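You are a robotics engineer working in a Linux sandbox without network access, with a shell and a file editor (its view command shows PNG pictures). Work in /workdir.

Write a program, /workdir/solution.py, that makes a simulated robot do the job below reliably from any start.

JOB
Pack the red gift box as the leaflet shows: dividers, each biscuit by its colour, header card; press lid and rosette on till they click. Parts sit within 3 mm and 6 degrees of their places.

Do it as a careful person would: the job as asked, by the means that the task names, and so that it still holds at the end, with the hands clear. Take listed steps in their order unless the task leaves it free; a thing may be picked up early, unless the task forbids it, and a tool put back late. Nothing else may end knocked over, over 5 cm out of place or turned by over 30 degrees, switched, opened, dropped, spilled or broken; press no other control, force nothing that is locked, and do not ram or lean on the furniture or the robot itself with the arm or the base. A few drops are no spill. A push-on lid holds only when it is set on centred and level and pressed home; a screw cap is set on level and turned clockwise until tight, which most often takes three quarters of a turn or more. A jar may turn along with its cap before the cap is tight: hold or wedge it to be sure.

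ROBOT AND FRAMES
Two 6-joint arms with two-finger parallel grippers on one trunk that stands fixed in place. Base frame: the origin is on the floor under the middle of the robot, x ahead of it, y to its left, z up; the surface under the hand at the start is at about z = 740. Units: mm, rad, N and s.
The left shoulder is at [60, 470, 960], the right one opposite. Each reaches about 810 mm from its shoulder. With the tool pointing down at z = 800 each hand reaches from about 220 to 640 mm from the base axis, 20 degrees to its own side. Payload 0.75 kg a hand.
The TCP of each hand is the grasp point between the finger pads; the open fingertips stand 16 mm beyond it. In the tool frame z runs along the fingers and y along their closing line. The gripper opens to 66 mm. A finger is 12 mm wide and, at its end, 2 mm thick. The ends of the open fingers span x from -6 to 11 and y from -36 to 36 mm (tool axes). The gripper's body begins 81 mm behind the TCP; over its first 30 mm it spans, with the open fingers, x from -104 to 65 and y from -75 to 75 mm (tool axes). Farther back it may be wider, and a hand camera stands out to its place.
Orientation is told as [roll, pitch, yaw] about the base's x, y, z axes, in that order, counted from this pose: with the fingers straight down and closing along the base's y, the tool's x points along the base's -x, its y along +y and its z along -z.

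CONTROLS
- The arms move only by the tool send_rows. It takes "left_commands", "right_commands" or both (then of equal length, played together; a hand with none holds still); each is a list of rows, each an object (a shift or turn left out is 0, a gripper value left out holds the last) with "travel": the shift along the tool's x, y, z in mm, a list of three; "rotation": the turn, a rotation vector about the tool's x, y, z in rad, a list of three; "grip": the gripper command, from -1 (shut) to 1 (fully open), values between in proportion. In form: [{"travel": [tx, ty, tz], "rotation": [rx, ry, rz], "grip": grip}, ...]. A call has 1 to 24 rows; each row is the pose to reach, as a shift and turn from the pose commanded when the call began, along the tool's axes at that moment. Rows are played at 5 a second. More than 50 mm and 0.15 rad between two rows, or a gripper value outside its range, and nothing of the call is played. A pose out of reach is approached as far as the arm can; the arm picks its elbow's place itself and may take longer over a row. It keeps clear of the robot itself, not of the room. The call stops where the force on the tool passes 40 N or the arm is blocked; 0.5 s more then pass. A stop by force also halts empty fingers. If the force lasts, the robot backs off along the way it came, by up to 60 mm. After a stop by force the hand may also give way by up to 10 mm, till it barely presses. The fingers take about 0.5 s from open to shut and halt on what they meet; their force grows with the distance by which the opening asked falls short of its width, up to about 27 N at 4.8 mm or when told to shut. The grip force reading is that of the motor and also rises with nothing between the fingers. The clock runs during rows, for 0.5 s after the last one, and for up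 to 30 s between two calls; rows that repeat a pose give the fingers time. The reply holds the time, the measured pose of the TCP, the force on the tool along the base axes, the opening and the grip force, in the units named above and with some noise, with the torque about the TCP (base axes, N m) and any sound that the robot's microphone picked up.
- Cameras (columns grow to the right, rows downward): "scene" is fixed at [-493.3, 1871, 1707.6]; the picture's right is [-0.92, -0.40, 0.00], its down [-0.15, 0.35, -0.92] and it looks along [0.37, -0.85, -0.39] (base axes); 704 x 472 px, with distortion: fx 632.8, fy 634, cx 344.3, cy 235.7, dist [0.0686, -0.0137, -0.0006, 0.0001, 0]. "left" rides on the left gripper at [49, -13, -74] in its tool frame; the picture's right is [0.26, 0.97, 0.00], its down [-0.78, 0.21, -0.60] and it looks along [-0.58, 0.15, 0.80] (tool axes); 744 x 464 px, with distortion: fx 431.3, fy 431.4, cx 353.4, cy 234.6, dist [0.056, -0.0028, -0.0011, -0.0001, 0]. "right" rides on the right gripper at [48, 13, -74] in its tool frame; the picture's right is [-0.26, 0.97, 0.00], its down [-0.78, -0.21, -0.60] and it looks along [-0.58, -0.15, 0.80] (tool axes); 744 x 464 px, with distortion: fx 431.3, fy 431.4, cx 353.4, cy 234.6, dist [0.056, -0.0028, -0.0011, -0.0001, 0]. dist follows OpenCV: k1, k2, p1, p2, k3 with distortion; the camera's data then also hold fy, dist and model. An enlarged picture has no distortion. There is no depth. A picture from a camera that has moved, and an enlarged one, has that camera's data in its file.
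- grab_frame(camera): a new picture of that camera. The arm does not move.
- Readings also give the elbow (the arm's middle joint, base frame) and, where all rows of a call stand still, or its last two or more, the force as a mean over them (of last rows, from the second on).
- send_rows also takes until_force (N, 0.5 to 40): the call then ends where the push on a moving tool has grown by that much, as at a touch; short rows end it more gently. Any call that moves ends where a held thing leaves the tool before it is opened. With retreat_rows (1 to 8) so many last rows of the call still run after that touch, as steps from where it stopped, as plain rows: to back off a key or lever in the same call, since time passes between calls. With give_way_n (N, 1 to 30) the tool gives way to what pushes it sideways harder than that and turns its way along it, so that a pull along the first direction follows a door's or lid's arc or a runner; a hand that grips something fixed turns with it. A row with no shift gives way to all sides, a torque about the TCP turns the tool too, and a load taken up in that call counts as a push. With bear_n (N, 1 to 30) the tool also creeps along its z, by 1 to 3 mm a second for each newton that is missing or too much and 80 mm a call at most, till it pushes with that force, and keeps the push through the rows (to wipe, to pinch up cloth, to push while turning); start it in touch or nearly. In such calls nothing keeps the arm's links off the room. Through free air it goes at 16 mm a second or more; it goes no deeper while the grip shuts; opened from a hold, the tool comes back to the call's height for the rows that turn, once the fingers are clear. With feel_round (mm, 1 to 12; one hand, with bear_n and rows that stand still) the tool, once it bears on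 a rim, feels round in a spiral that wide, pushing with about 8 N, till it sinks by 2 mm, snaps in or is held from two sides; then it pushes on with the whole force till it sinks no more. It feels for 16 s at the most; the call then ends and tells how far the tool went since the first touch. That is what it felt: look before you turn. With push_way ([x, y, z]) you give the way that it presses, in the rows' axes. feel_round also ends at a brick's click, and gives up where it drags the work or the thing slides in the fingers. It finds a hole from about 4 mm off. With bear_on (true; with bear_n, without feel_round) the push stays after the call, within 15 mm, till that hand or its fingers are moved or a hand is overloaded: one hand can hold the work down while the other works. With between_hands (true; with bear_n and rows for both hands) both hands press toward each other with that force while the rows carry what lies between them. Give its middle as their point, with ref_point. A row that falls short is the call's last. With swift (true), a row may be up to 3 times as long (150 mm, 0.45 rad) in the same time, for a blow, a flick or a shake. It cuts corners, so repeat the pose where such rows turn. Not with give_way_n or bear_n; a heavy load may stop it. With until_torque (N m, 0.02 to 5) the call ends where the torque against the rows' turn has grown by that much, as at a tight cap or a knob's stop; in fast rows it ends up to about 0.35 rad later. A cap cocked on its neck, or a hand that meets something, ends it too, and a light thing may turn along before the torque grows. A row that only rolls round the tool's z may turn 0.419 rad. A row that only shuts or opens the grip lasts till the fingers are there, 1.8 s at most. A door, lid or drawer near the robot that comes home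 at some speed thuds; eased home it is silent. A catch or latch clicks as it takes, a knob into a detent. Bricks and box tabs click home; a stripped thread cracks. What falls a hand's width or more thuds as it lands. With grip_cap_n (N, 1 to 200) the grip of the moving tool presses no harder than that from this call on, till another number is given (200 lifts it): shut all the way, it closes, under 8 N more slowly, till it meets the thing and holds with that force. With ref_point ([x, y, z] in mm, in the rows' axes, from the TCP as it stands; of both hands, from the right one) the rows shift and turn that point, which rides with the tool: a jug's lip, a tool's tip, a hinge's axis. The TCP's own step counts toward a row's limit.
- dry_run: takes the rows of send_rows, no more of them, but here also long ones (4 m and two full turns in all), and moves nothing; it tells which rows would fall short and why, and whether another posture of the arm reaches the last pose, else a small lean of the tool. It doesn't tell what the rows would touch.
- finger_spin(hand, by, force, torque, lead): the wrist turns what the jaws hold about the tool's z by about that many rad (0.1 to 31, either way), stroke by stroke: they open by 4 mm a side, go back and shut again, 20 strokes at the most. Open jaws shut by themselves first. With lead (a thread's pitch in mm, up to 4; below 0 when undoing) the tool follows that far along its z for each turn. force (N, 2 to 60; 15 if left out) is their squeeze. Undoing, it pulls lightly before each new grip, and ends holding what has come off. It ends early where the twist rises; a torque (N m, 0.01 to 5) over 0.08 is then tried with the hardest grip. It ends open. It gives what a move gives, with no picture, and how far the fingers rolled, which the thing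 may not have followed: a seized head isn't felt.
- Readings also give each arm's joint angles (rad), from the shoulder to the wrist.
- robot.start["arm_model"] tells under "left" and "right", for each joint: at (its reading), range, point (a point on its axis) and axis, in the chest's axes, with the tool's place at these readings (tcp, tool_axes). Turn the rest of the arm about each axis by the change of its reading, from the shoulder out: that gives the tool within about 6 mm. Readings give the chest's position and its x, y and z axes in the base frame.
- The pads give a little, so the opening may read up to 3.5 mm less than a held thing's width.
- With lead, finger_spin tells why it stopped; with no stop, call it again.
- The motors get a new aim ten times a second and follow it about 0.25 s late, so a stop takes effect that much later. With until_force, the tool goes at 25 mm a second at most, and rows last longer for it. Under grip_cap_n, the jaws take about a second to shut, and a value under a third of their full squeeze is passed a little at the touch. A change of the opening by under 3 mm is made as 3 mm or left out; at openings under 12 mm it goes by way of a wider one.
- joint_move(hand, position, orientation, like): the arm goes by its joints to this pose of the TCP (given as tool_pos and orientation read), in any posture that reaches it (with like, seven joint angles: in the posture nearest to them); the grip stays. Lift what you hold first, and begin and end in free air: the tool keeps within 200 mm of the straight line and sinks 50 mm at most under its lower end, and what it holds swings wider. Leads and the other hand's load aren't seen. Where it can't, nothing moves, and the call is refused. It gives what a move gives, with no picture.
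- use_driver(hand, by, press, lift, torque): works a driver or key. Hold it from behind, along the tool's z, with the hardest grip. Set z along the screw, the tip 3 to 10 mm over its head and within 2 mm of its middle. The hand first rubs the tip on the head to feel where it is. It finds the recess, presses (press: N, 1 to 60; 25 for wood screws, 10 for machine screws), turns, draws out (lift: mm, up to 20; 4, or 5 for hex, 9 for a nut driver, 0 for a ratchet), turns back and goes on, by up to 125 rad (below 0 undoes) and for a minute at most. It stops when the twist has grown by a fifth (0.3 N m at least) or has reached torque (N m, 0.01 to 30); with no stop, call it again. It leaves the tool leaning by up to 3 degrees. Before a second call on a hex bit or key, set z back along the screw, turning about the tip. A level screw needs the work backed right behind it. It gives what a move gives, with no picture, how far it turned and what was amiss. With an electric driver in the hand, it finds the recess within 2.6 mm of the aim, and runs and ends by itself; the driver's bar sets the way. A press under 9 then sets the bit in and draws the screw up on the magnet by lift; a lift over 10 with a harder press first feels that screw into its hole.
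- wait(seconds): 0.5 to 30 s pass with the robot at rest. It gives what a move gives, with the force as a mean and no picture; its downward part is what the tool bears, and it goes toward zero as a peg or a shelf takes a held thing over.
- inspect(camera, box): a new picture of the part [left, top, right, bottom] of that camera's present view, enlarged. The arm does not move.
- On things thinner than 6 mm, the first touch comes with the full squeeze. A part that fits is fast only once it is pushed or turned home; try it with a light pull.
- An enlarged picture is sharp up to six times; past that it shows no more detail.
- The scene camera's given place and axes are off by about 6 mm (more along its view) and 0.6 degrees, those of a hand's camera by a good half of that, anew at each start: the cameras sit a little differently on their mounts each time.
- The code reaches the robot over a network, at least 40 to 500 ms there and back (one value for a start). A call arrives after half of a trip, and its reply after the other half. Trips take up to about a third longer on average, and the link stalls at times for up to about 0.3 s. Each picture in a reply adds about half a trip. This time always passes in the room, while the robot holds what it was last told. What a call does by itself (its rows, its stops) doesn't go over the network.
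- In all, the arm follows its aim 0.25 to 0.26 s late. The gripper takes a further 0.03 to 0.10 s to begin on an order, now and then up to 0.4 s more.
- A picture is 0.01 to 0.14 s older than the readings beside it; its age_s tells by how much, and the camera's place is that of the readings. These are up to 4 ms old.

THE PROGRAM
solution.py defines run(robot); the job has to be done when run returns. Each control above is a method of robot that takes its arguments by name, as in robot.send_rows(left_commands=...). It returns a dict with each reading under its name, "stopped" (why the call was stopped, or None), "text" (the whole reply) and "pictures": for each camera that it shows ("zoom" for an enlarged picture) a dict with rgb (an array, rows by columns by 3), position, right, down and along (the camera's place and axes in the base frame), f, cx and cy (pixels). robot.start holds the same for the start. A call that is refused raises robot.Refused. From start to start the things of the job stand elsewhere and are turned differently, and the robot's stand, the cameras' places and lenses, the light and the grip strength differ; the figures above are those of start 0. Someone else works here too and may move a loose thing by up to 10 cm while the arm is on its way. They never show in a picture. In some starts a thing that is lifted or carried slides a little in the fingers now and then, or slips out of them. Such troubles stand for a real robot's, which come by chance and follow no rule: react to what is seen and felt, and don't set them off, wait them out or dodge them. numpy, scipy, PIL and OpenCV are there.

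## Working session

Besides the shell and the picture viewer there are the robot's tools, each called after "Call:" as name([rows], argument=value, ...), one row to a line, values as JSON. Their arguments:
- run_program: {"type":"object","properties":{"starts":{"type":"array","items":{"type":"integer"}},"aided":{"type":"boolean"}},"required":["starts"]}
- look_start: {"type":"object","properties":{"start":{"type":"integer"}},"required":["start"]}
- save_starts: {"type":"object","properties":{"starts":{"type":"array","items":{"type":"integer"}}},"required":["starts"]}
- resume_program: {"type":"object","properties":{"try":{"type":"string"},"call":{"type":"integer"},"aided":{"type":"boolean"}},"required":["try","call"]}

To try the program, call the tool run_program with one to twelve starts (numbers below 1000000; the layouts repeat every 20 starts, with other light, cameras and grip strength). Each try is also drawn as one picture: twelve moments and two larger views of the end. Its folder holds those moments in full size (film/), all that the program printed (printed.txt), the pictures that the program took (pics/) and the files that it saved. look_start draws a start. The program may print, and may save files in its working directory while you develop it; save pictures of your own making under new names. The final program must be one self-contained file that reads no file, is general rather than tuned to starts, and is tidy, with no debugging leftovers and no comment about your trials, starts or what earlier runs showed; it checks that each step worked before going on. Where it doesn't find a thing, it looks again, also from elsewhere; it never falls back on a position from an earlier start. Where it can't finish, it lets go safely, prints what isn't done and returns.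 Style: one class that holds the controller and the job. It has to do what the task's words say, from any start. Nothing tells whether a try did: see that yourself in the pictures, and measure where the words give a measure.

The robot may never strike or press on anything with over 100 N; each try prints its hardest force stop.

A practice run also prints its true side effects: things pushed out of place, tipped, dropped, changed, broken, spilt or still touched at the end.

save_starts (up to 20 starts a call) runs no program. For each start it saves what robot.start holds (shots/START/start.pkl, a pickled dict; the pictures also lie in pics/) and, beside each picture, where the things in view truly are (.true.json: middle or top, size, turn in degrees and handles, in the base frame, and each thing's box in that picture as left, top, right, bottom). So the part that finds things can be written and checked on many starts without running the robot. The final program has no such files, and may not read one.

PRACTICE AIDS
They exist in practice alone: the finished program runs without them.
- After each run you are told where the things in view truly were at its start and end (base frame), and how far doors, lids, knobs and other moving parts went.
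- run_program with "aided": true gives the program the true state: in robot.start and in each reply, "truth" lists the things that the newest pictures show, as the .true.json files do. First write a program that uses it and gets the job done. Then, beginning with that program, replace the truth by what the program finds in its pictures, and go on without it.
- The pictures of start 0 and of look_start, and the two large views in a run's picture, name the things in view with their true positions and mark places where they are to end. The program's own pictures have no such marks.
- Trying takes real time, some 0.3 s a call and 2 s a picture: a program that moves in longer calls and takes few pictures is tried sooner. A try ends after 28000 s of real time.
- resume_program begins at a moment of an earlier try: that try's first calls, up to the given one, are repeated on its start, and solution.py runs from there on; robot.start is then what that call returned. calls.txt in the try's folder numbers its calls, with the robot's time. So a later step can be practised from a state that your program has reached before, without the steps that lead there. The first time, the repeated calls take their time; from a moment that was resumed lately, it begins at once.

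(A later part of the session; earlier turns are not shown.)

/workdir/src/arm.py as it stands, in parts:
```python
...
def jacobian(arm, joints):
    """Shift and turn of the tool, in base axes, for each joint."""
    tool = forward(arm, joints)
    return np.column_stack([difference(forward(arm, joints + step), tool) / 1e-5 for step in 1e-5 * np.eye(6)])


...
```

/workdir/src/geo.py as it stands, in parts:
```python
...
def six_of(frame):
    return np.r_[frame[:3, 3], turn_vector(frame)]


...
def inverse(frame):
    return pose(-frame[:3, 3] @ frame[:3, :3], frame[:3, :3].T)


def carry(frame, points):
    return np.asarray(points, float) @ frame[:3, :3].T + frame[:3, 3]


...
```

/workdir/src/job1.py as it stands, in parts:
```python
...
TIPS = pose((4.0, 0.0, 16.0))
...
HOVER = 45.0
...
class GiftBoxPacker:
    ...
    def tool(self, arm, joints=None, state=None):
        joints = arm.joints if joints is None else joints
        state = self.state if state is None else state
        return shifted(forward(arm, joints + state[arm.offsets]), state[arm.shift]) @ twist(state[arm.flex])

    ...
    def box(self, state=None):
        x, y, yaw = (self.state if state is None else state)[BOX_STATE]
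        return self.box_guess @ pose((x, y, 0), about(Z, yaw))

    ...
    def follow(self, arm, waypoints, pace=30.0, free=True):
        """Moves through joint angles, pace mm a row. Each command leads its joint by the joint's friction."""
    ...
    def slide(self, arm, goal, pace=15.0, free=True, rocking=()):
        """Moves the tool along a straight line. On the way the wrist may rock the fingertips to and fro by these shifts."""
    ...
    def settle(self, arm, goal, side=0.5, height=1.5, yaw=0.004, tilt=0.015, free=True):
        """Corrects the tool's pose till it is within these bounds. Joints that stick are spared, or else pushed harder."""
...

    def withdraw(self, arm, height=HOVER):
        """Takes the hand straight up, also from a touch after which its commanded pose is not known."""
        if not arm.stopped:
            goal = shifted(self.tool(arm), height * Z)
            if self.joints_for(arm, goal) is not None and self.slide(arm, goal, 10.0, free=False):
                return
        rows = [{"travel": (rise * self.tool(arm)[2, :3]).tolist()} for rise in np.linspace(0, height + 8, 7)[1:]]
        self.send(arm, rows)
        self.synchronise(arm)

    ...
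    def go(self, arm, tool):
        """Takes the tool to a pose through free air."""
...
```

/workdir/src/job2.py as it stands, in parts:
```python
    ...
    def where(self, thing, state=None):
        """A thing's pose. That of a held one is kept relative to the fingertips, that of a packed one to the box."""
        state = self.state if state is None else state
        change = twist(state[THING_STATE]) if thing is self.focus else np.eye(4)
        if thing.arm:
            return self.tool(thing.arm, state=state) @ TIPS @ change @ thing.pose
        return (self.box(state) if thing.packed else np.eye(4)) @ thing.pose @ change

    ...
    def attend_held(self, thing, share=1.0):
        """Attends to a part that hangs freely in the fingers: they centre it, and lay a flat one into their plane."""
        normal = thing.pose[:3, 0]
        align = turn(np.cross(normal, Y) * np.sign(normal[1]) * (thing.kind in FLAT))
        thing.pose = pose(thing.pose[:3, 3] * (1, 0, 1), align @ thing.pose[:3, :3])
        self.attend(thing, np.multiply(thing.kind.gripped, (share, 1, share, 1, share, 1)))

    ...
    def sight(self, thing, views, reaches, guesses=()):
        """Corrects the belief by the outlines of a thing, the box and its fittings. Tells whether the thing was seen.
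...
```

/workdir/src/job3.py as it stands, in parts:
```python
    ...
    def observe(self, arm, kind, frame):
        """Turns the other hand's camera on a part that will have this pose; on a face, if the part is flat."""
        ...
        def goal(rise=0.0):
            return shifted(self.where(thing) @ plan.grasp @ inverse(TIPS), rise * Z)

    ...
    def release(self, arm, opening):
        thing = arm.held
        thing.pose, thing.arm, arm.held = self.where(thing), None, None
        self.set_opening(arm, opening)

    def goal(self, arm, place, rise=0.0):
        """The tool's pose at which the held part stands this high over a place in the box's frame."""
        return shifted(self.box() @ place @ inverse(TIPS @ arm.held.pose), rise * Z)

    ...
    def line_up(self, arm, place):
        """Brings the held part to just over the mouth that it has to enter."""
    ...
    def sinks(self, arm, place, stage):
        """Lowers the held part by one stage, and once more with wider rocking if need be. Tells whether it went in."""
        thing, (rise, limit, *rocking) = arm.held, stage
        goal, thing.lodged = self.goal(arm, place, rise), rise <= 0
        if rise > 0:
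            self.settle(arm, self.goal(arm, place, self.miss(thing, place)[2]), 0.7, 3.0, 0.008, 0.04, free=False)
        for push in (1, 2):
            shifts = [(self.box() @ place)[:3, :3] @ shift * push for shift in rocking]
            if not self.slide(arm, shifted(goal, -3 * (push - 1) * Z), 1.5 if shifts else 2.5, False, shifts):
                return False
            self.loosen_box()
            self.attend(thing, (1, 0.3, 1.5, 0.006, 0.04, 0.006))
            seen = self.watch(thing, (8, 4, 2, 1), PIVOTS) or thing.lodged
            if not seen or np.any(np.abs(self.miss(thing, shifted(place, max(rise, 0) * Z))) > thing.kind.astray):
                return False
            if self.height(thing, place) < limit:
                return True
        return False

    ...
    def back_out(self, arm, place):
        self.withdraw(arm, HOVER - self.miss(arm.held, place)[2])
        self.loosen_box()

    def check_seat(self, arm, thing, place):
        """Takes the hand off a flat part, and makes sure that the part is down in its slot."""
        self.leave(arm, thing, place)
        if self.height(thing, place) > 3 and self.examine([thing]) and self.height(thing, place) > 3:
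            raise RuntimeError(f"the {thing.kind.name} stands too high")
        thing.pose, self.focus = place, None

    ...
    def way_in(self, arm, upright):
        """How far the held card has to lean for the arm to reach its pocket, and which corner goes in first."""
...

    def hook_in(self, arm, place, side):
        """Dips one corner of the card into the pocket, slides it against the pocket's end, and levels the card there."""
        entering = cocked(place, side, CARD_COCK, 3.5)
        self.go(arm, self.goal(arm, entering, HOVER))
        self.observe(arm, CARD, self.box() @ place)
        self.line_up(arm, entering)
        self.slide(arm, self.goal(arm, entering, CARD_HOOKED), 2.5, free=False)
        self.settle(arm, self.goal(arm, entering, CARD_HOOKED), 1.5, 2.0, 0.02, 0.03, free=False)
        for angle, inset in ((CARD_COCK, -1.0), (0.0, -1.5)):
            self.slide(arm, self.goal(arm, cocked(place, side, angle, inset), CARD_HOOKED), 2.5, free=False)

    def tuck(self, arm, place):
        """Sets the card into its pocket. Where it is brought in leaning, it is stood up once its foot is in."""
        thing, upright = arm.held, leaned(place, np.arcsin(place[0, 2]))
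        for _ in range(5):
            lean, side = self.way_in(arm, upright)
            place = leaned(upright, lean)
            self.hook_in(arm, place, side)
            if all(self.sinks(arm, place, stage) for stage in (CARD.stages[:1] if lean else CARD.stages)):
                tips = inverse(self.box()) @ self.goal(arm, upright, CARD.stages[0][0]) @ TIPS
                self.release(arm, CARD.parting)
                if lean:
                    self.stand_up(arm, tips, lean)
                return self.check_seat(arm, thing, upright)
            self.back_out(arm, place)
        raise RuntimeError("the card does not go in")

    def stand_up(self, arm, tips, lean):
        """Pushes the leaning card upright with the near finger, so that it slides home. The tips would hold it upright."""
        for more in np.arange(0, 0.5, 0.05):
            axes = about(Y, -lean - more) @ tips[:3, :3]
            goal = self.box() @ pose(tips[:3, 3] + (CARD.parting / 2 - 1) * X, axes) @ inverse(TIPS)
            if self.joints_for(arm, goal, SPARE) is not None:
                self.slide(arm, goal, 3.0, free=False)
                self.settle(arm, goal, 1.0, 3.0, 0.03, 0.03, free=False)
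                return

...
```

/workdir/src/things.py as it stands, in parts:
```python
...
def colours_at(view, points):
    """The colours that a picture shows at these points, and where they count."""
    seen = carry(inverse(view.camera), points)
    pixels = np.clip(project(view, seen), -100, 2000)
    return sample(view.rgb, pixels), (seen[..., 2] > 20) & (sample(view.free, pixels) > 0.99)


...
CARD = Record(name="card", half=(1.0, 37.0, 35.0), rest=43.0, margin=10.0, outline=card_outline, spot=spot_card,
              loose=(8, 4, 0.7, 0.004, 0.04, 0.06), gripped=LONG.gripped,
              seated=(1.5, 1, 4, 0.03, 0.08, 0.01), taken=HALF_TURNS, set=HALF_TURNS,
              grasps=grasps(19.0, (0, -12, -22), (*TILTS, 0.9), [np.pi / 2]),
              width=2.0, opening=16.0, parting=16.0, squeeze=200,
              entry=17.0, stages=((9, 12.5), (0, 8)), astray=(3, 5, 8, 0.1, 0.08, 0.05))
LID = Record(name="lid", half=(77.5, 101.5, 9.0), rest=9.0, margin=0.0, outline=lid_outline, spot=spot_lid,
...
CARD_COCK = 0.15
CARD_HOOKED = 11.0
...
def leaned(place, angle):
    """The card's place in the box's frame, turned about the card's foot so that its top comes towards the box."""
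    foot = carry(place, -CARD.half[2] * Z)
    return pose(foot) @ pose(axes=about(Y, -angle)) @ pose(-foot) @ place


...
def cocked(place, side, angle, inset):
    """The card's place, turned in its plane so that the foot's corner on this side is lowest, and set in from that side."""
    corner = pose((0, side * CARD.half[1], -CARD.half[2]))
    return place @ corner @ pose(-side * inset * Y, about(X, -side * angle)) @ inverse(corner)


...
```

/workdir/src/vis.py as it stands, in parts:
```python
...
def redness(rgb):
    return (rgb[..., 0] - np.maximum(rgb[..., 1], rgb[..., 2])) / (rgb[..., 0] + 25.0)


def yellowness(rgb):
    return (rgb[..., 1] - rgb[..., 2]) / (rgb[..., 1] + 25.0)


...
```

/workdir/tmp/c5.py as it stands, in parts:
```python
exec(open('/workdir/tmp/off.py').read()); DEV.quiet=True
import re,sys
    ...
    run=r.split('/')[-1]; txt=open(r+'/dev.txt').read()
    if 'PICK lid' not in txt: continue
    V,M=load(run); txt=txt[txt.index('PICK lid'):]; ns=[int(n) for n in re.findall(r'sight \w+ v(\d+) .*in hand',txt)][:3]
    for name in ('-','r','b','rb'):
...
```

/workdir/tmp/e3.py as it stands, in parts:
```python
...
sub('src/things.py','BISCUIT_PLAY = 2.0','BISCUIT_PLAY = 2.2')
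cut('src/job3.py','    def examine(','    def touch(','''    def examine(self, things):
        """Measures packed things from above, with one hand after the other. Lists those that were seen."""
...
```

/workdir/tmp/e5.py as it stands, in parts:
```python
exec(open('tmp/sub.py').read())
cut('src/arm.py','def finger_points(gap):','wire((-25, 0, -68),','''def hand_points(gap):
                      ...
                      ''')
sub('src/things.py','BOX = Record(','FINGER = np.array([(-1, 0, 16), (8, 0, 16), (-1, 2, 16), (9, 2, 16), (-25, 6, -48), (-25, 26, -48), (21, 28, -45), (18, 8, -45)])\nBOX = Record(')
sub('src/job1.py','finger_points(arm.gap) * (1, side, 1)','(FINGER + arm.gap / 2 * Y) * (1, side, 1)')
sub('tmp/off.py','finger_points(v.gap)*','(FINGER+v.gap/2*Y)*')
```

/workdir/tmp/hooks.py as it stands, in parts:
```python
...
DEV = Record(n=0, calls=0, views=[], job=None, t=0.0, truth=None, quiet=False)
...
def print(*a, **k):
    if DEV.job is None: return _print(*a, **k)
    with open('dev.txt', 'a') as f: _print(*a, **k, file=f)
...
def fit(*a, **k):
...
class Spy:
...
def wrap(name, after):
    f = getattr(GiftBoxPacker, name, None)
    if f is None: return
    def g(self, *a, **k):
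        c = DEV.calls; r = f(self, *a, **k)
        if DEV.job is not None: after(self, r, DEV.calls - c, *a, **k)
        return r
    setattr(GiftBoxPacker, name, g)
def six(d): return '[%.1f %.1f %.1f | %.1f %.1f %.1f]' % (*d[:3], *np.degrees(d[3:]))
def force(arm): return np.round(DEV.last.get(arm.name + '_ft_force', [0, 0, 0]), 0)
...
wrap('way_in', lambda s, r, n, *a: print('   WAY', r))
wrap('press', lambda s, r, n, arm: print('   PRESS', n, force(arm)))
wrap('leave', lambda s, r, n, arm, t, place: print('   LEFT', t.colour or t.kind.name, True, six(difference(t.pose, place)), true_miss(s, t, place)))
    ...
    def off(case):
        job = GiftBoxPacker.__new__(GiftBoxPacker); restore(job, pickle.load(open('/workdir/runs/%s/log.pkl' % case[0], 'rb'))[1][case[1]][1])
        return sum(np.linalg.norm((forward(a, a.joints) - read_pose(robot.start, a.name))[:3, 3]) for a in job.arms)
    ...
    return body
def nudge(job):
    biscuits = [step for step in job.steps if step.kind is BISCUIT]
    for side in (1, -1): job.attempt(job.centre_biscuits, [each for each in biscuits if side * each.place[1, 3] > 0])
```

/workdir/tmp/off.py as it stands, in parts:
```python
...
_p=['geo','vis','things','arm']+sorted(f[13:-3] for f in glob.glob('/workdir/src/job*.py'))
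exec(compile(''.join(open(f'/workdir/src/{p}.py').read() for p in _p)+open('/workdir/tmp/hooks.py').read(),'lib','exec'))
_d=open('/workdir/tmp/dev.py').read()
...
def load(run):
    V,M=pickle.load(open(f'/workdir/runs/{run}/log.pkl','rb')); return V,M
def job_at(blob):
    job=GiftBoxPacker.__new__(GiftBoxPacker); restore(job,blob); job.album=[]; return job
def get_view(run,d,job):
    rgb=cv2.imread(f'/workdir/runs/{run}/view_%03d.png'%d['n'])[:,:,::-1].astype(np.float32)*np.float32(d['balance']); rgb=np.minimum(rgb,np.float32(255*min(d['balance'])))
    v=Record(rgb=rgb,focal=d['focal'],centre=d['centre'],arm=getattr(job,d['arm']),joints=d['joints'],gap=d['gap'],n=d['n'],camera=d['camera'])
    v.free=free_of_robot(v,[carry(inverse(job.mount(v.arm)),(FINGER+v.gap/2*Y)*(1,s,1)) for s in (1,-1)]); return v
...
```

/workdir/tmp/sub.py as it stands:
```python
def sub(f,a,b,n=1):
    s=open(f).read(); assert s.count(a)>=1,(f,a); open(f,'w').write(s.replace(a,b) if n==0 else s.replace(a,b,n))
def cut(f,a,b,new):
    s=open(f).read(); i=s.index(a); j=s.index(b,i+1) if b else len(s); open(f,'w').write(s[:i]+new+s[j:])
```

```bash
cd /workdir; python - <<'E'
exec(open('tmp/sub.py').read())
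sub('src/job1.py','''    def withdraw(self, arm, height=HOVER):''','''    def nudge(self, arm, point, shift):
        """Shifts a point that rides with the tool by the waist and the wrist alone, which stick least."""
        used, slopes, step = [0, 3, 4, 5], jacobian(arm, arm.joints), np.zeros(6)
        part = (slopes[:3] + np.cross(slopes[3:].T, point - self.tool(arm)[:3, 3]).T)[:, used]
        step[used] = np.linalg.solve(part.T @ part + 40.0 ** 2 * np.eye(len(used)), part.T @ shift)
        self.follow(arm, [arm.joints + step], 2.5, free=False)

    def withdraw(self, arm, height=HOVER):''')
s=open('src/job3.py').read(); a=s.index('    def hook_in('); b=s.index('    def stand_up(')
new='''    def hook_in(self, arm, place, side):
        """Dips one corner of the card into the pocket and slides it against the pocket's end."""
        entering, against = (cocked(place, side, CARD_COCK, inset) for inset in (3.5, -1.0))
        self.go(arm, self.goal(arm, entering, HOVER))
        self.observe(arm, CARD, self.box() @ place)
        self.line_up(arm, entering)
        self.slide(arm, self.goal(arm, entering, CARD_HOOKED), 2.5, free=False)
        self.settle(arm, self.goal(arm, entering, CARD_HOOKED), 1.5, 2.5, 0.02, 0.03, free=False)
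        corner = 0, side * CARD.half[1], -CARD.half[2]
        now = carry(self.where(arm.held), corner)
        self.nudge(arm, now, (carry(self.box() @ against, corner) - now) * (1, 1, 0))

    def tuck(self, arm, place):
        """Sets the card into its pocket, corner first. Where it has to lean, it is stood up once its foot is in."""
        thing, upright = arm.held, leaned(place, np.arcsin(place[0, 2]))
        for _ in range(5):
            lean, side = self.way_in(arm, upright)
            self.hook_in(arm, leaned(upright, lean), side)
            place = cocked(leaned(upright, lean), side, 0.0, -1.3)
            if all(self.sinks(arm, place, stage) for stage in (CARD.stages[:1] if lean else CARD.stages)):
                tips = inverse(self.box()) @ self.goal(arm, upright, CARD_HOOKED - 2) @ TIPS
                self.release(arm, CARD.parting)
                if lean:
                    self.stand_up(arm, tips, lean)
                return self.check_seat(arm, thing, upright)
            self.back_out(arm, place)
        raise RuntimeError("the card does not go in")

'''
open('src/job3.py','w').write(s[:a]+new+s[b:])
sub('src/job3.py','''        if rise > 0:
            self.settle(''','''        if rise > 0 and thing.kind is not CARD:
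            self.settle(''')
sub('src/things.py','stages=((9, 12.5), (0, 8))','stages=((6.5, 12.5), (0, 8))')
sub('tmp/hooks.py',"wrap('press',","wrap('nudge', lambda s, r, n, arm, p, shift: print('   nudge', shift, six(six_of(inverse(s.box()) @ s.where(arm.held))), force(arm)))\nwrap('press',")
E
sed -i 's/^def nudge(job):/def centring(job):/' tmp/hooks.py
cat > tmp/c7.py <<'E'
exec(open('/workdir/tmp/off.py').read()); DEV.quiet=True
import re
tests={'old':ink_edge,
 'a':lambda i,o:(redness(i)>redness(o)+0.08)&(redness(o)<0.42)&(yellowness(o)>0.03),
 'b':lambda i,o:(redness(i)>redness(o)+0.06)&(redness(o)<0.42)&(yellowness(o)>0.02)&(i[...,1]<o[...,1])}
for run in ('040_start38','040_start66','040_start47','038_start38','038_start57'):
    V,M=load(run); txt=open(f'runs/{run}/dev.txt').read(); txt=txt[txt.index('PICK card'):].split('PICK lid')[0]
    for n in [int(n) for n in re.findall(r'sight \w+ v(\d+) .*in hand',txt)][:3]:
        o=[]
        for name,t in tests.items():
            ink_edge=t
            job=job_at(V[n+1]['state']); th=[a.held for a in job.arms if a.held][0]; views=[get_view(run,V[k],job) for k in (n,n+1)]
            job.attend_held(th); ok=job.sight(th,views,(10,6,3,1.5,0.8))
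            o.append('%s %d %s %s'%(name,ok,DEV.fit.split()[1],(inverse(job.box())@job.where(th))[:3,3].round(1)))
        P=carry(job.where(th),[[(0,25,z) for z in (28,0,-15,-28)]]); c=colours_at(views[0 if views[0].arm is not th.arm else 1],P)[0][0]
        print(run[1:],n,*o,redness(c),yellowness(c))
E
python tmp/c7.py
```

```text
40_start38 31 old 0 102/217 [74.7 -3.8 86.5] a 1 189/217 [74.5 -3.2 86. ] b 1 211/217 [74.6 -3.2 86. ] [0.16 0.21 0.25 0.26] [0.11 0.09 0.09 0.1 ]
40_start38 33 old 1 116/218 [73.3 -3.1 85.3] a 1 218/217 [73.4 -3.1 85.3] b 1 217/217 [73.4 -3.1 85.3] [0.18 0.22 0.27 0.28] [0.11 0.09 0.09 0.1 ]
40_start38 35 old 0 36/177 [72.5 -1.1 59.4] a 1 164/163 [72.4 -0.9 59.5] b 1 169/169 [72.4 -0.9 59.5] [0.22 0.3  0.32 0.23] [0.1  0.06 0.08 0.08]
40_start66 31 old 1 109/216 [73.2 -0.9 86.8] a 1 215/216 [73.5 -0.9 86.4] b 1 219/216 [73.5 -1.1 86.7] [0.17 0.2  0.23 0.25] [0.11 0.1  0.1  0.1 ]
40_start66 33 old 0 70/142 [73.  -2.9 62.7] a 1 187/144 [73.6 -2.9 62.6] b 1 199/144 [73.6 -2.9 62.7] [0.21 0.27 0.28 0.22] [0.11 0.09 0.08 0.08]
40_start66 35 old 0 47/118 [76.5  1.3 52.3] a 1 116/119 [75.7  1.7 55.2] b 1 117/119 [75.7  1.7 55.2] [0.5  0.25 0.24 0.11] [0.1  0.09 0.08 0.08]
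40_start47 31 old 1 185/216 [78.5  2.5 86.5] a 1 198/216 [78.5  2.5 86.6] b 1 213/215 [78.5  2.5 86.6] [0.13 0.14 0.17 0.17] [0.1  0.09 0.11 0.1 ]
40_start47 33 old 1 139/177 [78.2  1.5 62.7] a 1 151/177 [78.2  1.5 62.7] b 1 165/167 [78.2  1.5 62.6] [0.15 0.17 0.17 0.15] [0.11 0.09 0.09 0.09]
40_start47 35 old 1 91/131 [79.3 -1.6 55.9] a 1 107/131 [79.2 -1.6 55.9] b 1 120/131 [79.3 -1.6 55.9] [0.3  0.21 0.18 0.06] [0.1  0.11 0.07 0.09]
38_start38 224 old 1 220/216 [76.3 -0.3 78.9] a 1 220/216 [76.3 -0.3 78.9] b 1 221/216 [76.3 -0.3 78.9] [0.08 0.09 0.11 0.12] [0.18 0.15 0.15 0.15]
38_start38 226 old 1 150/127 [75.5  0.1 55.6] a 1 151/127 [75.5  0.1 55.6] b 1 152/127 [75.5  0.1 55.6] [0.07 0.09 0.1  0.23] [0.16 0.17 0.14 0.14]
38_start38 228 old 1 155/129 [78.7  2.9 56.9] a 1 156/129 [78.7  2.9 56.9] b 1 157/129 [78.7  2.9 56.9] [0.08 0.1  0.11 0.11] [0.16 0.16 0.13 0.1 ]
38_start57 219 old 1 219/215 [87.9 -1.2 87.1] a 1 219/215 [87.9 -1.2 87.1] b 1 219/215 [87.9 -1.2 87.1] [0.04 0.04 0.04 0.04] [0.07 0.07 0.07 0.08]
38_start57 221 old 1 187/195 [88.  -0.8 59.8] a 1 187/195 [88.  -0.8 59.8] b 1 188/195 [88.  -0.8 59.8] [0.03 0.05 0.05 0.05] [0.06 0.08 0.07 0.07]
38_start57 223 old 1 138/130 [87.8 -0.2 48.1] a 1 139/130 [87.8 -0.2 48.1] b 1 141/130 [87.9 -0.2 48.1] [0.04 0.04 0.05 0.58] [ 0.07  0.08  0.08 -0.1 ]
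```

```bash
cd /workdir && ls src tmp | head -100 && wc -l src/*.py && grep -n "def ink_edge" -A25 src/vis.py
```

```text
src:
arm.py
geo.py
job1.py
job2.py
job3.py
job4.py
job5.py
things.py
vis.py

tmp:
a.jpg
a.png
b.jpg
b1.py
b2.py
b3.py
b4.pkl
b4.py
b5.py
b6.py
base.py
bis.py
build.py
c1.pkl
c1.py
c2.py
c3.py
c4.py
c5.py
c6.py
c7.py
cal.pkl
cam6.pkl
d1.py
d2.py
dev.py
e.py
e1.py
e2.py
e3.py
e4.py
e5.py
exp.py
exp1.py
exp2.py
exp3.py
exp4.py
exp5.py
exp6.py
exp7.py
exp8.py
exp9.py
full.py
hooks.py
k1.py
kin.py
m_left0.jpg
m_left1.jpg
m_right0.jpg
m_right1.jpg
m_scene0.jpg
m_scene1.jpg
mg.py
mont.py
o1.txt
o2.txt
off.py
p1.py
p2.py
p3.py
p4.py
p5.py
p6.py
p7.py
p8.py
p9.py
r1.py
r2.py
r3.py
rep.py
sub.py
sv.py
t.py
t1.py
t2.py
t3.py
t4.py
t5.py
t6.py
w1.py
x1.py
x2.py
   128 src/arm.py
    83 src/geo.py
   443 src/job1.py
   122 src/job2.py
   445 src/job3.py
   121 src/job4.py
     4 src/job5.py
   370 src/things.py
   280 src/vis.py
  1996 total
120:def ink_edge(inside, outside):
121-    return (redness(inside) > redness(outside) + 0.08) & (redness(outside) < 0.2) & (yellowness(outside) > 0.03)
122-
123-
124-def clear_edge(inside, outside):
125-    return (inside.sum(-1) < outside.sum(-1)) & ~is_robot(inside)
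126-
127-
128-def icing_edge(test):
129-    return lambda inside, outside: test(inside) & ~is_robot(outside) & ~test(outside)
130-
131-
132-def white_edge(inside, outside):
133-    """In the box, white takes on some of its colours."""
134-    tinted = (paleness(inside) > 0.6) & (paleness(inside) > paleness(outside) + 0.2)
135-    return (is_white(inside) | tinted) & ~is_robot(inside) & ~is_robot(outside)
136-
137-
138-def dark_edge(inside, outside):
139-    return is_robot(inside) & (outside.sum(-1) > 1.5 * inside.sum(-1) + 40)
140-
141-
142-# ---------------------------------------------------------------- outlines
143-
144-def line(start, end, outward, test, bevel=0.0, spacing=3.0):
145-    """Points on a straight edge, with its direction, its outer side and the test of its colours."""
```

```bash
cd /workdir && cat src/job3.py
```

```text
    # ------------------------------------------------------------ planning

    def effort(self, arm, tips, opening, blocks, others=None):
        """What speaks against working with the fingertips at this pose; infinite without reach or room.

        The other arm counts only where its joint angles are given.
        """
        tool, body = tips @ inverse(TIPS), hand_points(opening)
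        low, high = (self.joints_for(arm, shifted(tool, rise * Z), SPARE / 2) for rise in (0, HOVER))
        if low is None or high is None:
            return np.inf
        room = clearance(carry(tool, body), blocks)
        if others is not None:
            room = min(room, *(self.apart(arm, joints, hand_points(FULL_OPENING), others) - 12 for joints in (low, high)))
        if room < 1.5:
            return np.inf
        stretch = 0.3 / (low[2] - arm.bend) ** 2 + 0.05 / (arm.limits[1, 1] - low[1])
        tight = any(self.joints_for(arm, shifted(tool, rise * Z), SPARE) is None for rise in (0, HOVER))
        return (low[5] / 2.5) ** 2 + low[3] ** 2 + stretch + 3 * tight + 3 / room

    def plan(self, thing, source, target, arms, giver=None):
        """The easiest way for one of the arms to take a thing from one pose to another, or None.

        The giver's joint angles are those of the other arm, where that holds the thing at the source.
        """
        kind, blocks, plans = thing.kind, self.obstacles(thing), []
        packing = self.in_box(target)
        ends = ((target, kind.set if packing else kind.taken, kind.parting, 29.0 * (packing and kind is BISCUIT), None),
                (source, kind.taken, kind.opening, 0.0, giver))
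        for arm, (grasp, cost) in itertools.product(arms, kind.offer if in_air(target) else kind.grasps):
            frames = []
            cost += sum(2 + 3 * (arm is failed.arm and grasp is failed.grasp) for failed in self.failures
                        if np.linalg.norm((failed.source - source)[:3, 3]) < 20)
            for frame, yaws, opening, rise, others in ends:
                options = [frame @ pose(axes=about(Z, yaw)) for yaw in yaws]
                efforts = [self.effort(arm, shifted(option, rise * Z) @ grasp, opening, blocks, others) for option in options]
                cost += min(efforts)
                if cost == np.inf:
                    break
                frames.append(options[np.argmin(efforts)])
            else:
                plans.append(Record(cost=cost, arm=arm, thing=thing, grasp=grasp, source=frames[1], meeting=None,
                                    place=inverse(self.box()) @ frames[0]))
        return cheapest(plans)

    def in_box(self, frame):
        over = np.all(np.abs(carry(inverse(self.box()), frame[:3, 3])[:2]) < np.add(BOX.half, (20, 0)))
        return over and not in_air(frame)

    # ------------------------------------------------------------ watching a part

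    def corners(self, thing, frame=None):
        return carry(self.where(thing) if frame is None else frame, CORNERS * thing.kind.half)

    def observe(self, arm, kind, frame):
        """Turns the other hand's camera on a part that will have this pose; on a face, if the part is flat."""
        other, place = self.other(arm), carry(frame, (0 if kind is LID else 25) * Z)
        facing = place - other.base[:3, 3]
        if kind in FLAT:
            facing = frame[:3, 0] * np.sign(frame[:3, 0] @ facing)
        azimuth = np.arctan2(facing[1], facing[0]) + (0.0, 0.3, -0.3)[len(self.failures) % 3]
        tool = self.vantage(other, place, 280 if kind is LID else 220, azimuth, 0.9, 0.33)
        if tool is None:
            raise RuntimeError(f"the {other.name} hand finds no place to watch from")
        if np.max(np.abs(difference(tool, self.tool(other)) * (1, 1, 1, 200, 200, 200))) > (60 if kind is BISCUIT else 35):
            self.go(other, tool)

    def watch(self, thing, reaches, guesses=()):
        """Measures a thing at the box with both hands' cameras."""
        box = carry(self.box(), CORNERS * (*BOX.half, 0) + BOX.height * Z)
        points = np.vstack([box, self.corners(thing)])
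        return self.sight(thing, [self.snap(arm, points) for arm in self.arms], reaches, guesses)

    def miss(self, thing, place):
        """Shift and turn of a thing from a place in the box's frame, in that place's axes."""
        return six_of(inverse(self.box() @ place) @ self.where(thing))

    def height(self, thing, place):
        """How far the highest corner of a thing stands over its place. Of the clear lid, only the knob is trusted."""
        if thing.kind is LID:
            return self.miss(thing, place)[2]
        return np.max(self.corners(thing)[:, 2] - self.corners(thing, self.box() @ place)[:, 2])

    # ------------------------------------------------------------ taking and setting

    def descend(self, arm, goal, pace):
        """Slides the empty hand down, and backs off where it lands on something."""
        if not self.slide(arm, goal, pace) or difference(self.tool(arm), goal)[2] > 9:
            self.withdraw(arm)
            raise RuntimeError(f"the {arm.name} hand has landed on something")

    def close_on(self, plan):
        """Aims the plan's hand at the part by sight, and shuts it there. Tells whether the part was seen."""
        arm, thing, kind = plan.arm, plan.thing, plan.thing.kind

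        def goal(rise=0.0):
            return shifted(self.where(thing) @ plan.grasp @ inverse(TIPS), rise * Z)

        self.open_wide(arm)
        self.go(arm, goal(HOVER))
        if kind is CARD:
            self.observe(arm, kind, self.where(thing))
        self.attend_held(thing, 0.3) if thing.arm else self.attend(thing, kind.loose)
        lookers, guesses = (self.arms, ALONG_STAND) if kind is CARD else ([arm], ())
        if not self.sight(thing, [self.snap(each) for each in lookers], (12, 7, 3, 1.5, 1), guesses):
            return False
        self.set_opening(arm, kind.opening)
        above = kind.half[2] - plan.grasp[2, 3] + 4
        self.descend(arm, goal(above), 15.0)
        self.settle(arm, goal(above), 1.0, 2.5, 0.015)
        while True:
            self.descend(arm, goal(), 8.0)
            self.settle(arm, goal(), 0.6, 1.2, 0.008)
            self.set_opening(arm, 0.0, grip_cap_n=kind.squeeze)
            if kind is not BISCUIT or arm.gap > BISCUIT_GAP or not self.take_lower(thing):
                return True
            self.set_opening(arm, kind.opening)

    def take_lower(self, thing):
        """Takes a biscuit to lie on the table, not on the tray. Tells whether that is news."""
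        height, thing.pose[2, 3] = thing.pose[2, 3], TABLE + BISCUIT.half[2]
        return height > thing.pose[2, 3] + 2

    def hold(self, plan):
        """Notes that the plan's hand has the part."""
        arm, thing = plan.arm, plan.thing
        held = inverse(self.tool(arm) @ TIPS) @ self.where(thing)
        thing.pose, thing.arm, thing.lodged, arm.held = pose(held[:3, 3] * (1, 0, 1), plan.grasp[:3, :3].T), arm, False, thing

    def pick(self, plan):
        arm, thing = plan.arm, plan.thing
        thing.pose, thing.lodged, thing.packed = plan.source.copy(), thing.packed, False
        if thing.kind is BISCUIT and any(np.linalg.norm((failed.source - plan.source)[:3, 3]) < 20 for failed in self.failures):
            self.take_lower(thing)
        if not self.close_on(plan):
            self.lose(thing)
            raise RuntimeError(f"the {thing.kind.name} is not where it was")
        self.hold(plan)
        self.check_grip(arm)
        self.withdraw(arm)
        self.check_grip(arm)

    def hand_over(self, plan):
        """Passes the held part to the other hand at the plan's meeting place, and makes the plan that hand's."""
        giver, taker, thing = plan.arm, self.other(plan.arm), plan.thing
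        self.go(giver, self.goal(giver, plan.meeting))
        self.observe(giver, thing.kind, self.where(thing))
        self.measure_held(giver)
        self.slide(giver, self.goal(giver, plan.meeting))
        second = self.plan(thing, self.where(thing), self.box() @ plan.place, [taker], giver.joints)
        if second is None:
            raise RuntimeError(f"the {taker.name} hand cannot get at the {thing.kind.name}")
        thing.pose = inverse(self.tool(giver) @ TIPS) @ second.source
        if not (self.close_on(second) and self.grips(taker, thing.kind)):
            self.set_opening(taker, thing.kind.opening)
            self.withdraw(taker)
            raise RuntimeError(f"the {taker.name} hand has missed the {thing.kind.name}")
        self.hold(second)
        giver.held, plan.arm, plan.place, plan.meeting = None, taker, second.place, None
        self.set_opening(giver, 2 * thing.kind.opening)
        self.slide(giver, self.tool(giver) @ pose(-60 * Z))

    def grips(self, arm, kind):
        return max(kind.width - 7, 0.5) < arm.gap < kind.width + 4

    def check_grip(self, arm):
        thing = arm.held
        if not self.grips(arm, thing.kind):
            self.release(arm, thing.kind.opening)
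            self.lose(thing)
            raise RuntimeError(f"the {thing.kind.name} is not between the fingers")

    def release(self, arm, opening):
        thing = arm.held
        thing.pose, thing.arm, arm.held = self.where(thing), None, None
        self.set_opening(arm, opening)

    def goal(self, arm, place, rise=0.0):
        """The tool's pose at which the held part stands this high over a place in the box's frame."""
        return shifted(self.box() @ place @ inverse(TIPS @ arm.held.pose), rise * Z)

    def set_down(self, arm, place):
        """Sets the held part down outside the box."""
        thing = arm.held
        self.go(arm, self.goal(arm, place, HOVER))
        self.slide(arm, self.goal(arm, place, 25))
        self.settle(arm, self.goal(arm, place, 25), 1.0, 3.0, 0.01)
        self.check_grip(arm)
        self.slide(arm, self.goal(arm, place, 1.5), 8.0, free=False)
        self.release(arm, thing.kind.opening)
        self.withdraw(arm)
        thing.pose = self.box() @ place

    def measure_held(self, arm):
        """Finds how the part lies in the fingers, also where it has slid."""
        thing = arm.held
        thing.lodged = False
        self.check_grip(arm)
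        self.attend_held(thing)
        if not self.watch(thing, (10, 6, 3, 1.5, 0.8), SLIPS if thing.kind in FLAT else ()):
            raise RuntimeError(f"the {thing.kind.name} is not seen in the hand")

    def line_up(self, arm, place):
        """Brings the held part to just over the mouth that it has to enter."""
        rise = arm.held.kind.entry + 3
        self.measure_held(arm)
        self.slide(arm, self.goal(arm, place, rise), 6.0)
        self.settle(arm, self.goal(arm, place, rise), 1.0, 2.5, 0.008)
        self.attend_held(arm.held, 0.5)
        self.watch(arm.held, (4, 2, 1, 0.7))
        self.settle(arm, self.goal(arm, place, rise), 0.5, 2.5, 0.004)

    def sinks(self, arm, place, stage):
        """Lowers the held part by one stage, and once more with wider rocking if need be. Tells whether it went in."""
        thing, (rise, limit, *rocking) = arm.held, stage
        goal, thing.lodged = self.goal(arm, place, rise), rise <= 0
        if rise > 0 and thing.kind is not CARD:
            self.settle(arm, self.goal(arm, place, self.miss(thing, place)[2]), 0.7, 3.0, 0.008, 0.04, free=False)
        for push in (1, 2):
            shifts = [(self.box() @ place)[:3, :3] @ shift * push for shift in rocking]
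            if not self.slide(arm, shifted(goal, -3 * (push - 1) * Z), 1.5 if shifts else 2.5, False, shifts):
                return False
            self.loosen_box()
            self.attend(thing, (1, 0.3, 1.5, 0.006, 0.04, 0.006))
            seen = self.watch(thing, (8, 4, 2, 1), PIVOTS) or thing.lodged
            if not seen or np.any(np.abs(self.miss(thing, shifted(place, max(rise, 0) * Z))) > thing.kind.astray):
                return False
            if self.height(thing, place) < limit:
                return True
        return False

    def leave(self, arm, thing, place):
        """Takes the hand off a part that it has let go, and makes sure that the part sits in its place."""
        self.withdraw(arm)
        thing.pose, thing.packed = place, True
        self.loosen_box()
        self.open_wide(arm)
        self.attend(thing, thing.kind.seated)
        if not (self.watch(thing, (6, 3, 1.5, 0.8)) or self.examine([thing])):
            self.lose(thing)
            raise RuntimeError(f"the {thing.kind.name} is not seen in its place")

    def examine(self, things):
        """Measures packed things from above, with one hand after the other. Lists those that were seen."""
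        views, middle = [], np.mean([self.where(thing)[:3, 3] for thing in things], 0)
        for arm in self.arms:
            self.open_wide(arm)
            tool = self.vantage(arm, middle, 200 + 8 * len(things), self.bearing(arm, middle), 0.25, 0.42, alone=True)
            if tool is not None:
                self.go(arm, tool)
                views.append(self.snap(arm))
                self.sight_box(views[-1], (4, 2, 1))

        def seen(thing):
            if thing.kind is not BISCUIT:
                self.attend(thing, thing.kind.seated)
                return self.sight(thing, views, (6, 3, 1.5, 0.8))
            place = spot_hole(views, self.where(thing)[:3, 3])
            if place is not None:
                thing.pose = pose(carry(inverse(self.box()), place), thing.pose[:3, :3])
                self.attend(thing, np.multiply(BISCUIT.seated, 0.2))
                self.sight(thing, views, (1.5, 0.8))
            return place is not None
        return [thing for thing in things if views and seen(thing)]

    def touch(self, thing, point):
        """Brings the shut fingers of the handier arm to just over a point on a thing. Gives that arm, and its pose there."""
        blocks = self.obstacles(thing)
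        choice = cheapest(Record(cost=2 * cost + self.effort(arm, pose(point) @ tips, 0.0, blocks), arm=arm, tips=tips)
                          for arm in self.arms for tips, cost in TOUCHES)
        if choice.cost == np.inf:
            raise RuntimeError(f"no finger gets at the {thing.kind.name}")
        arm, tool = choice.arm, inverse(self.box()) @ pose(point) @ choice.tips @ inverse(TIPS)
        self.open_wide(arm)
        self.go(arm, shifted(self.box() @ tool, HOVER * Z))
        self.sight_box(self.snap(arm), (4, 2, 1))
        self.set_opening(arm, 0.0)
        self.slide(arm, shifted(self.box() @ tool, 4 * Z), 8.0)
        self.settle(arm, shifted(self.box() @ tool, 4 * Z), 1.0, 1.5, 0.05, 0.03)
        return arm, self.box() @ tool

    def stroke(self, thing, point, shift):
        """Lays the fingertips lightly on a point of a thing, and moves them sideways."""
        arm, tool = self.touch(thing, point)
        load = arm.load
        for depth in np.arange(0.0, 6.0, 1.2):
            self.slide(arm, shifted(tool, -depth * Z), 2.0, free=False)
            if arm.load > load + 1.8 and difference(self.tool(arm), tool)[2] > 1 - depth:
                break
        goal = shifted(self.tool(arm), shift - 2 * Z)
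        for _ in range(3):
            if np.linalg.norm(difference(goal, self.tool(arm))[:2]) > 0.8:
                self.slide(arm, goal, 1.0, free=False)
        self.withdraw(arm)
        self.loosen_box()

    def back_out(self, arm, place):
        self.withdraw(arm, HOVER - self.miss(arm.held, place)[2])
        self.loosen_box()

    def check_seat(self, arm, thing, place):
        """Takes the hand off a flat part, and makes sure that the part is down in its slot."""
        self.leave(arm, thing, place)
        if self.height(thing, place) > 3 and self.examine([thing]) and self.height(thing, place) > 3:
            raise RuntimeError(f"the {thing.kind.name} stands too high")
        thing.pose, self.focus = place, None

    def insert(self, arm, place):
        """Sets a divider into its slots."""
        thing, kind = arm.held, arm.held.kind
        self.go(arm, self.goal(arm, place, HOVER))
        self.observe(arm, kind, self.box() @ place)
        for _ in range(5):
            self.line_up(arm, place)
            if all(self.sinks(arm, place, stage) for stage in kind.stages):
                self.release(arm, kind.parting)
                return self.check_seat(arm, thing, place)
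            self.back_out(arm, place)
        raise RuntimeError(f"the {kind.name} does not go in")

    def way_in(self, arm, upright):
        """How far the held card has to lean for the arm to reach its pocket, and which corner goes in first."""
        blocks = self.obstacles(arm.held)

        def cost(lean, side):
            places = (cocked(leaned(upright, lean), side, angle, 0.0) for angle in (CARD_COCK, 0.0))
            return lean_cost(lean) + max(self.effort(arm, self.goal(arm, place) @ TIPS, 0.0, blocks) for place in places)

        way = cheapest(Record(cost=cost(lean, side), lean=lean, side=side)
                       for lean in (*CARD_LEANS, CARD_LEANS[-1] + 0.08) for side in (1, -1))
        return way.lean, way.side

    def hook_in(self, arm, place, side):
        """Dips one corner of the card into the pocket and slides it against the pocket's end."""
        entering, against = (cocked(place, side, CARD_COCK, inset) for inset in (3.5, -1.0))
        self.go(arm, self.goal(arm, entering, HOVER))
        self.observe(arm, CARD, self.box() @ place)
        self.line_up(arm, entering)
        self.slide(arm, self.goal(arm, entering, CARD_HOOKED), 2.5, free=False)
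        self.settle(arm, self.goal(arm, entering, CARD_HOOKED), 1.5, 2.5, 0.02, 0.03, free=False)
        corner = 0, side * CARD.half[1], -CARD.half[2]
        now = carry(self.where(arm.held), corner)
        self.nudge(arm, now, (carry(self.box() @ against, corner) - now) * (1, 1, 0))

    def tuck(self, arm, place):
        """Sets the card into its pocket, corner first. Where it has to lean, it is stood up once its foot is in."""
        thing, upright = arm.held, leaned(place, np.arcsin(place[0, 2]))
        for _ in range(5):
            lean, side = self.way_in(arm, upright)
            self.hook_in(arm, leaned(upright, lean), side)
            place = cocked(leaned(upright, lean), side, 0.0, -1.3)
            if all(self.sinks(arm, place, stage) for stage in (CARD.stages[:1] if lean else CARD.stages)):
                tips = inverse(self.box()) @ self.goal(arm, upright, CARD_HOOKED - 2) @ TIPS
                self.release(arm, CARD.parting)
                if lean:
                    self.stand_up(arm, tips, lean)
                return self.check_seat(arm, thing, upright)
            self.back_out(arm, place)
        raise RuntimeError("the card does not go in")

    def stand_up(self, arm, tips, lean):
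        """Pushes the leaning card upright with the near finger, so that it slides home. The tips would hold it upright."""
        for more in np.arange(0, 0.5, 0.05):
            axes = about(Y, -lean - more) @ tips[:3, :3]
            goal = self.box() @ pose(tips[:3, 3] + (CARD.parting / 2 - 1) * X, axes) @ inverse(TIPS)
            if self.joints_for(arm, goal, SPARE) is not None:
                self.slide(arm, goal, 3.0, free=False)
                self.settle(arm, goal, 1.0, 3.0, 0.03, 0.03, free=False)
                return

    def lower(self, arm, place):
        """Lets a biscuit down into its cell as far as the fingers have room, and lets it go."""
        thing, kind = arm.held, arm.held.kind
        self.go(arm, self.goal(arm, place, HOVER))
        self.observe(arm, kind, self.box() @ place)
        self.measure_held(arm)
        fingers, blocks = hand_points(kind.parting), self.obstacles(thing)
        drop = next(rise for rise in range(40)
                    if rise == 39 or clearance(carry(self.goal(arm, place, rise - 1), fingers), blocks) > 1.5)
        self.slide(arm, self.goal(arm, place, kind.entry))
        self.settle(arm, self.goal(arm, place, kind.entry), 1.0, 3, 0.02, 0.03)
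        self.attend_held(thing, 0.5)
        self.watch(thing, (4, 2, 1, 0.7))
        for _ in range(4):
            self.slide(arm, self.goal(arm, place, drop), 6.0)
            if self.settle(arm, self.goal(arm, place, drop), 0.5, 2.5, 0.03, 0.03, free=False):
                break
            self.slide(arm, self.goal(arm, place, kind.entry), 6.0)
        else:
            raise RuntimeError("the biscuit cannot be held over its place")
        self.check_grip(arm)
        self.release(arm, kind.parting)
        self.leave(arm, thing, place)

    def centre_biscuits(self, steps):
        """Measures these steps' biscuits, and strokes each one that lies off its place towards it."""
        def shift(step):
            return (self.box() @ step.place - self.where(step.thing))[:3, 3] * (1, 1, 0)

        for _ in range(8):
            seen = [id(thing) for thing in self.examine([step.thing for step in steps])]
            steps = [step for step in steps if id(step.thing) not in seen or np.linalg.norm(shift(step)) > BISCUIT_PLAY]
            if not steps:
                return
            for step in steps:
                if id(step.thing) in seen:
                    self.attempt(self.stroke, step.thing, carry(self.where(step.thing), BISCUIT.half[2] * Z), shift(step))
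                    step.thing.pose = step.place
        raise RuntimeError("a biscuit is not seen to lie in its place")

    def press(self, arm):
        """Pushes straight down, harder and harder, till something clicks."""
        clicks, arm.stopped = self.clicks, True
        for force in (14, 20, 26, 30):
            if not self.send(arm, [{}] * 12, bear_n=force, push_way=(-self.tool(arm)[2, :3]).tolist()) or self.clicks > clicks:
                return

    def press_on(self, arm, place):
        """Sets the lid or the rosette on and presses it home; the rosette, which slides in a grip, on its top."""
        thing, kind, clicks = arm.held, arm.held.kind, self.clicks
        self.go(arm, self.goal(arm, place, HOVER))
        self.observe(arm, kind, self.box() @ place)
        self.slide(arm, self.goal(arm, place, kind.entry + 10))
        for _ in range(5):
            self.line_up(arm, place)
            sunk = all(self.sinks(arm, place, stage) for stage in kind.stages)
            if sunk and kind is LID and self.clicks == clicks:
                self.press(arm)
            if self.clicks > clicks or sunk and kind is ROSETTE:
                break
            self.withdraw(arm, kind.entry + 10)
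            self.loosen_box()
        else:
            raise RuntimeError(f"the {kind.name} does not go on")
        self.release(arm, kind.parting)
        self.leave(arm, thing, place)
        for _ in range(3):
            if self.clicks == clicks:
                arm, _ = self.touch(thing, carry(self.box() @ place, (kind.half[2] + 2) * Z))
                self.press(arm)
                self.leave(arm, thing, place)
        if self.clicks == clicks:
            raise RuntimeError(f"the {kind.name} does not click home")
        thing.pose, self.focus = place, None
```

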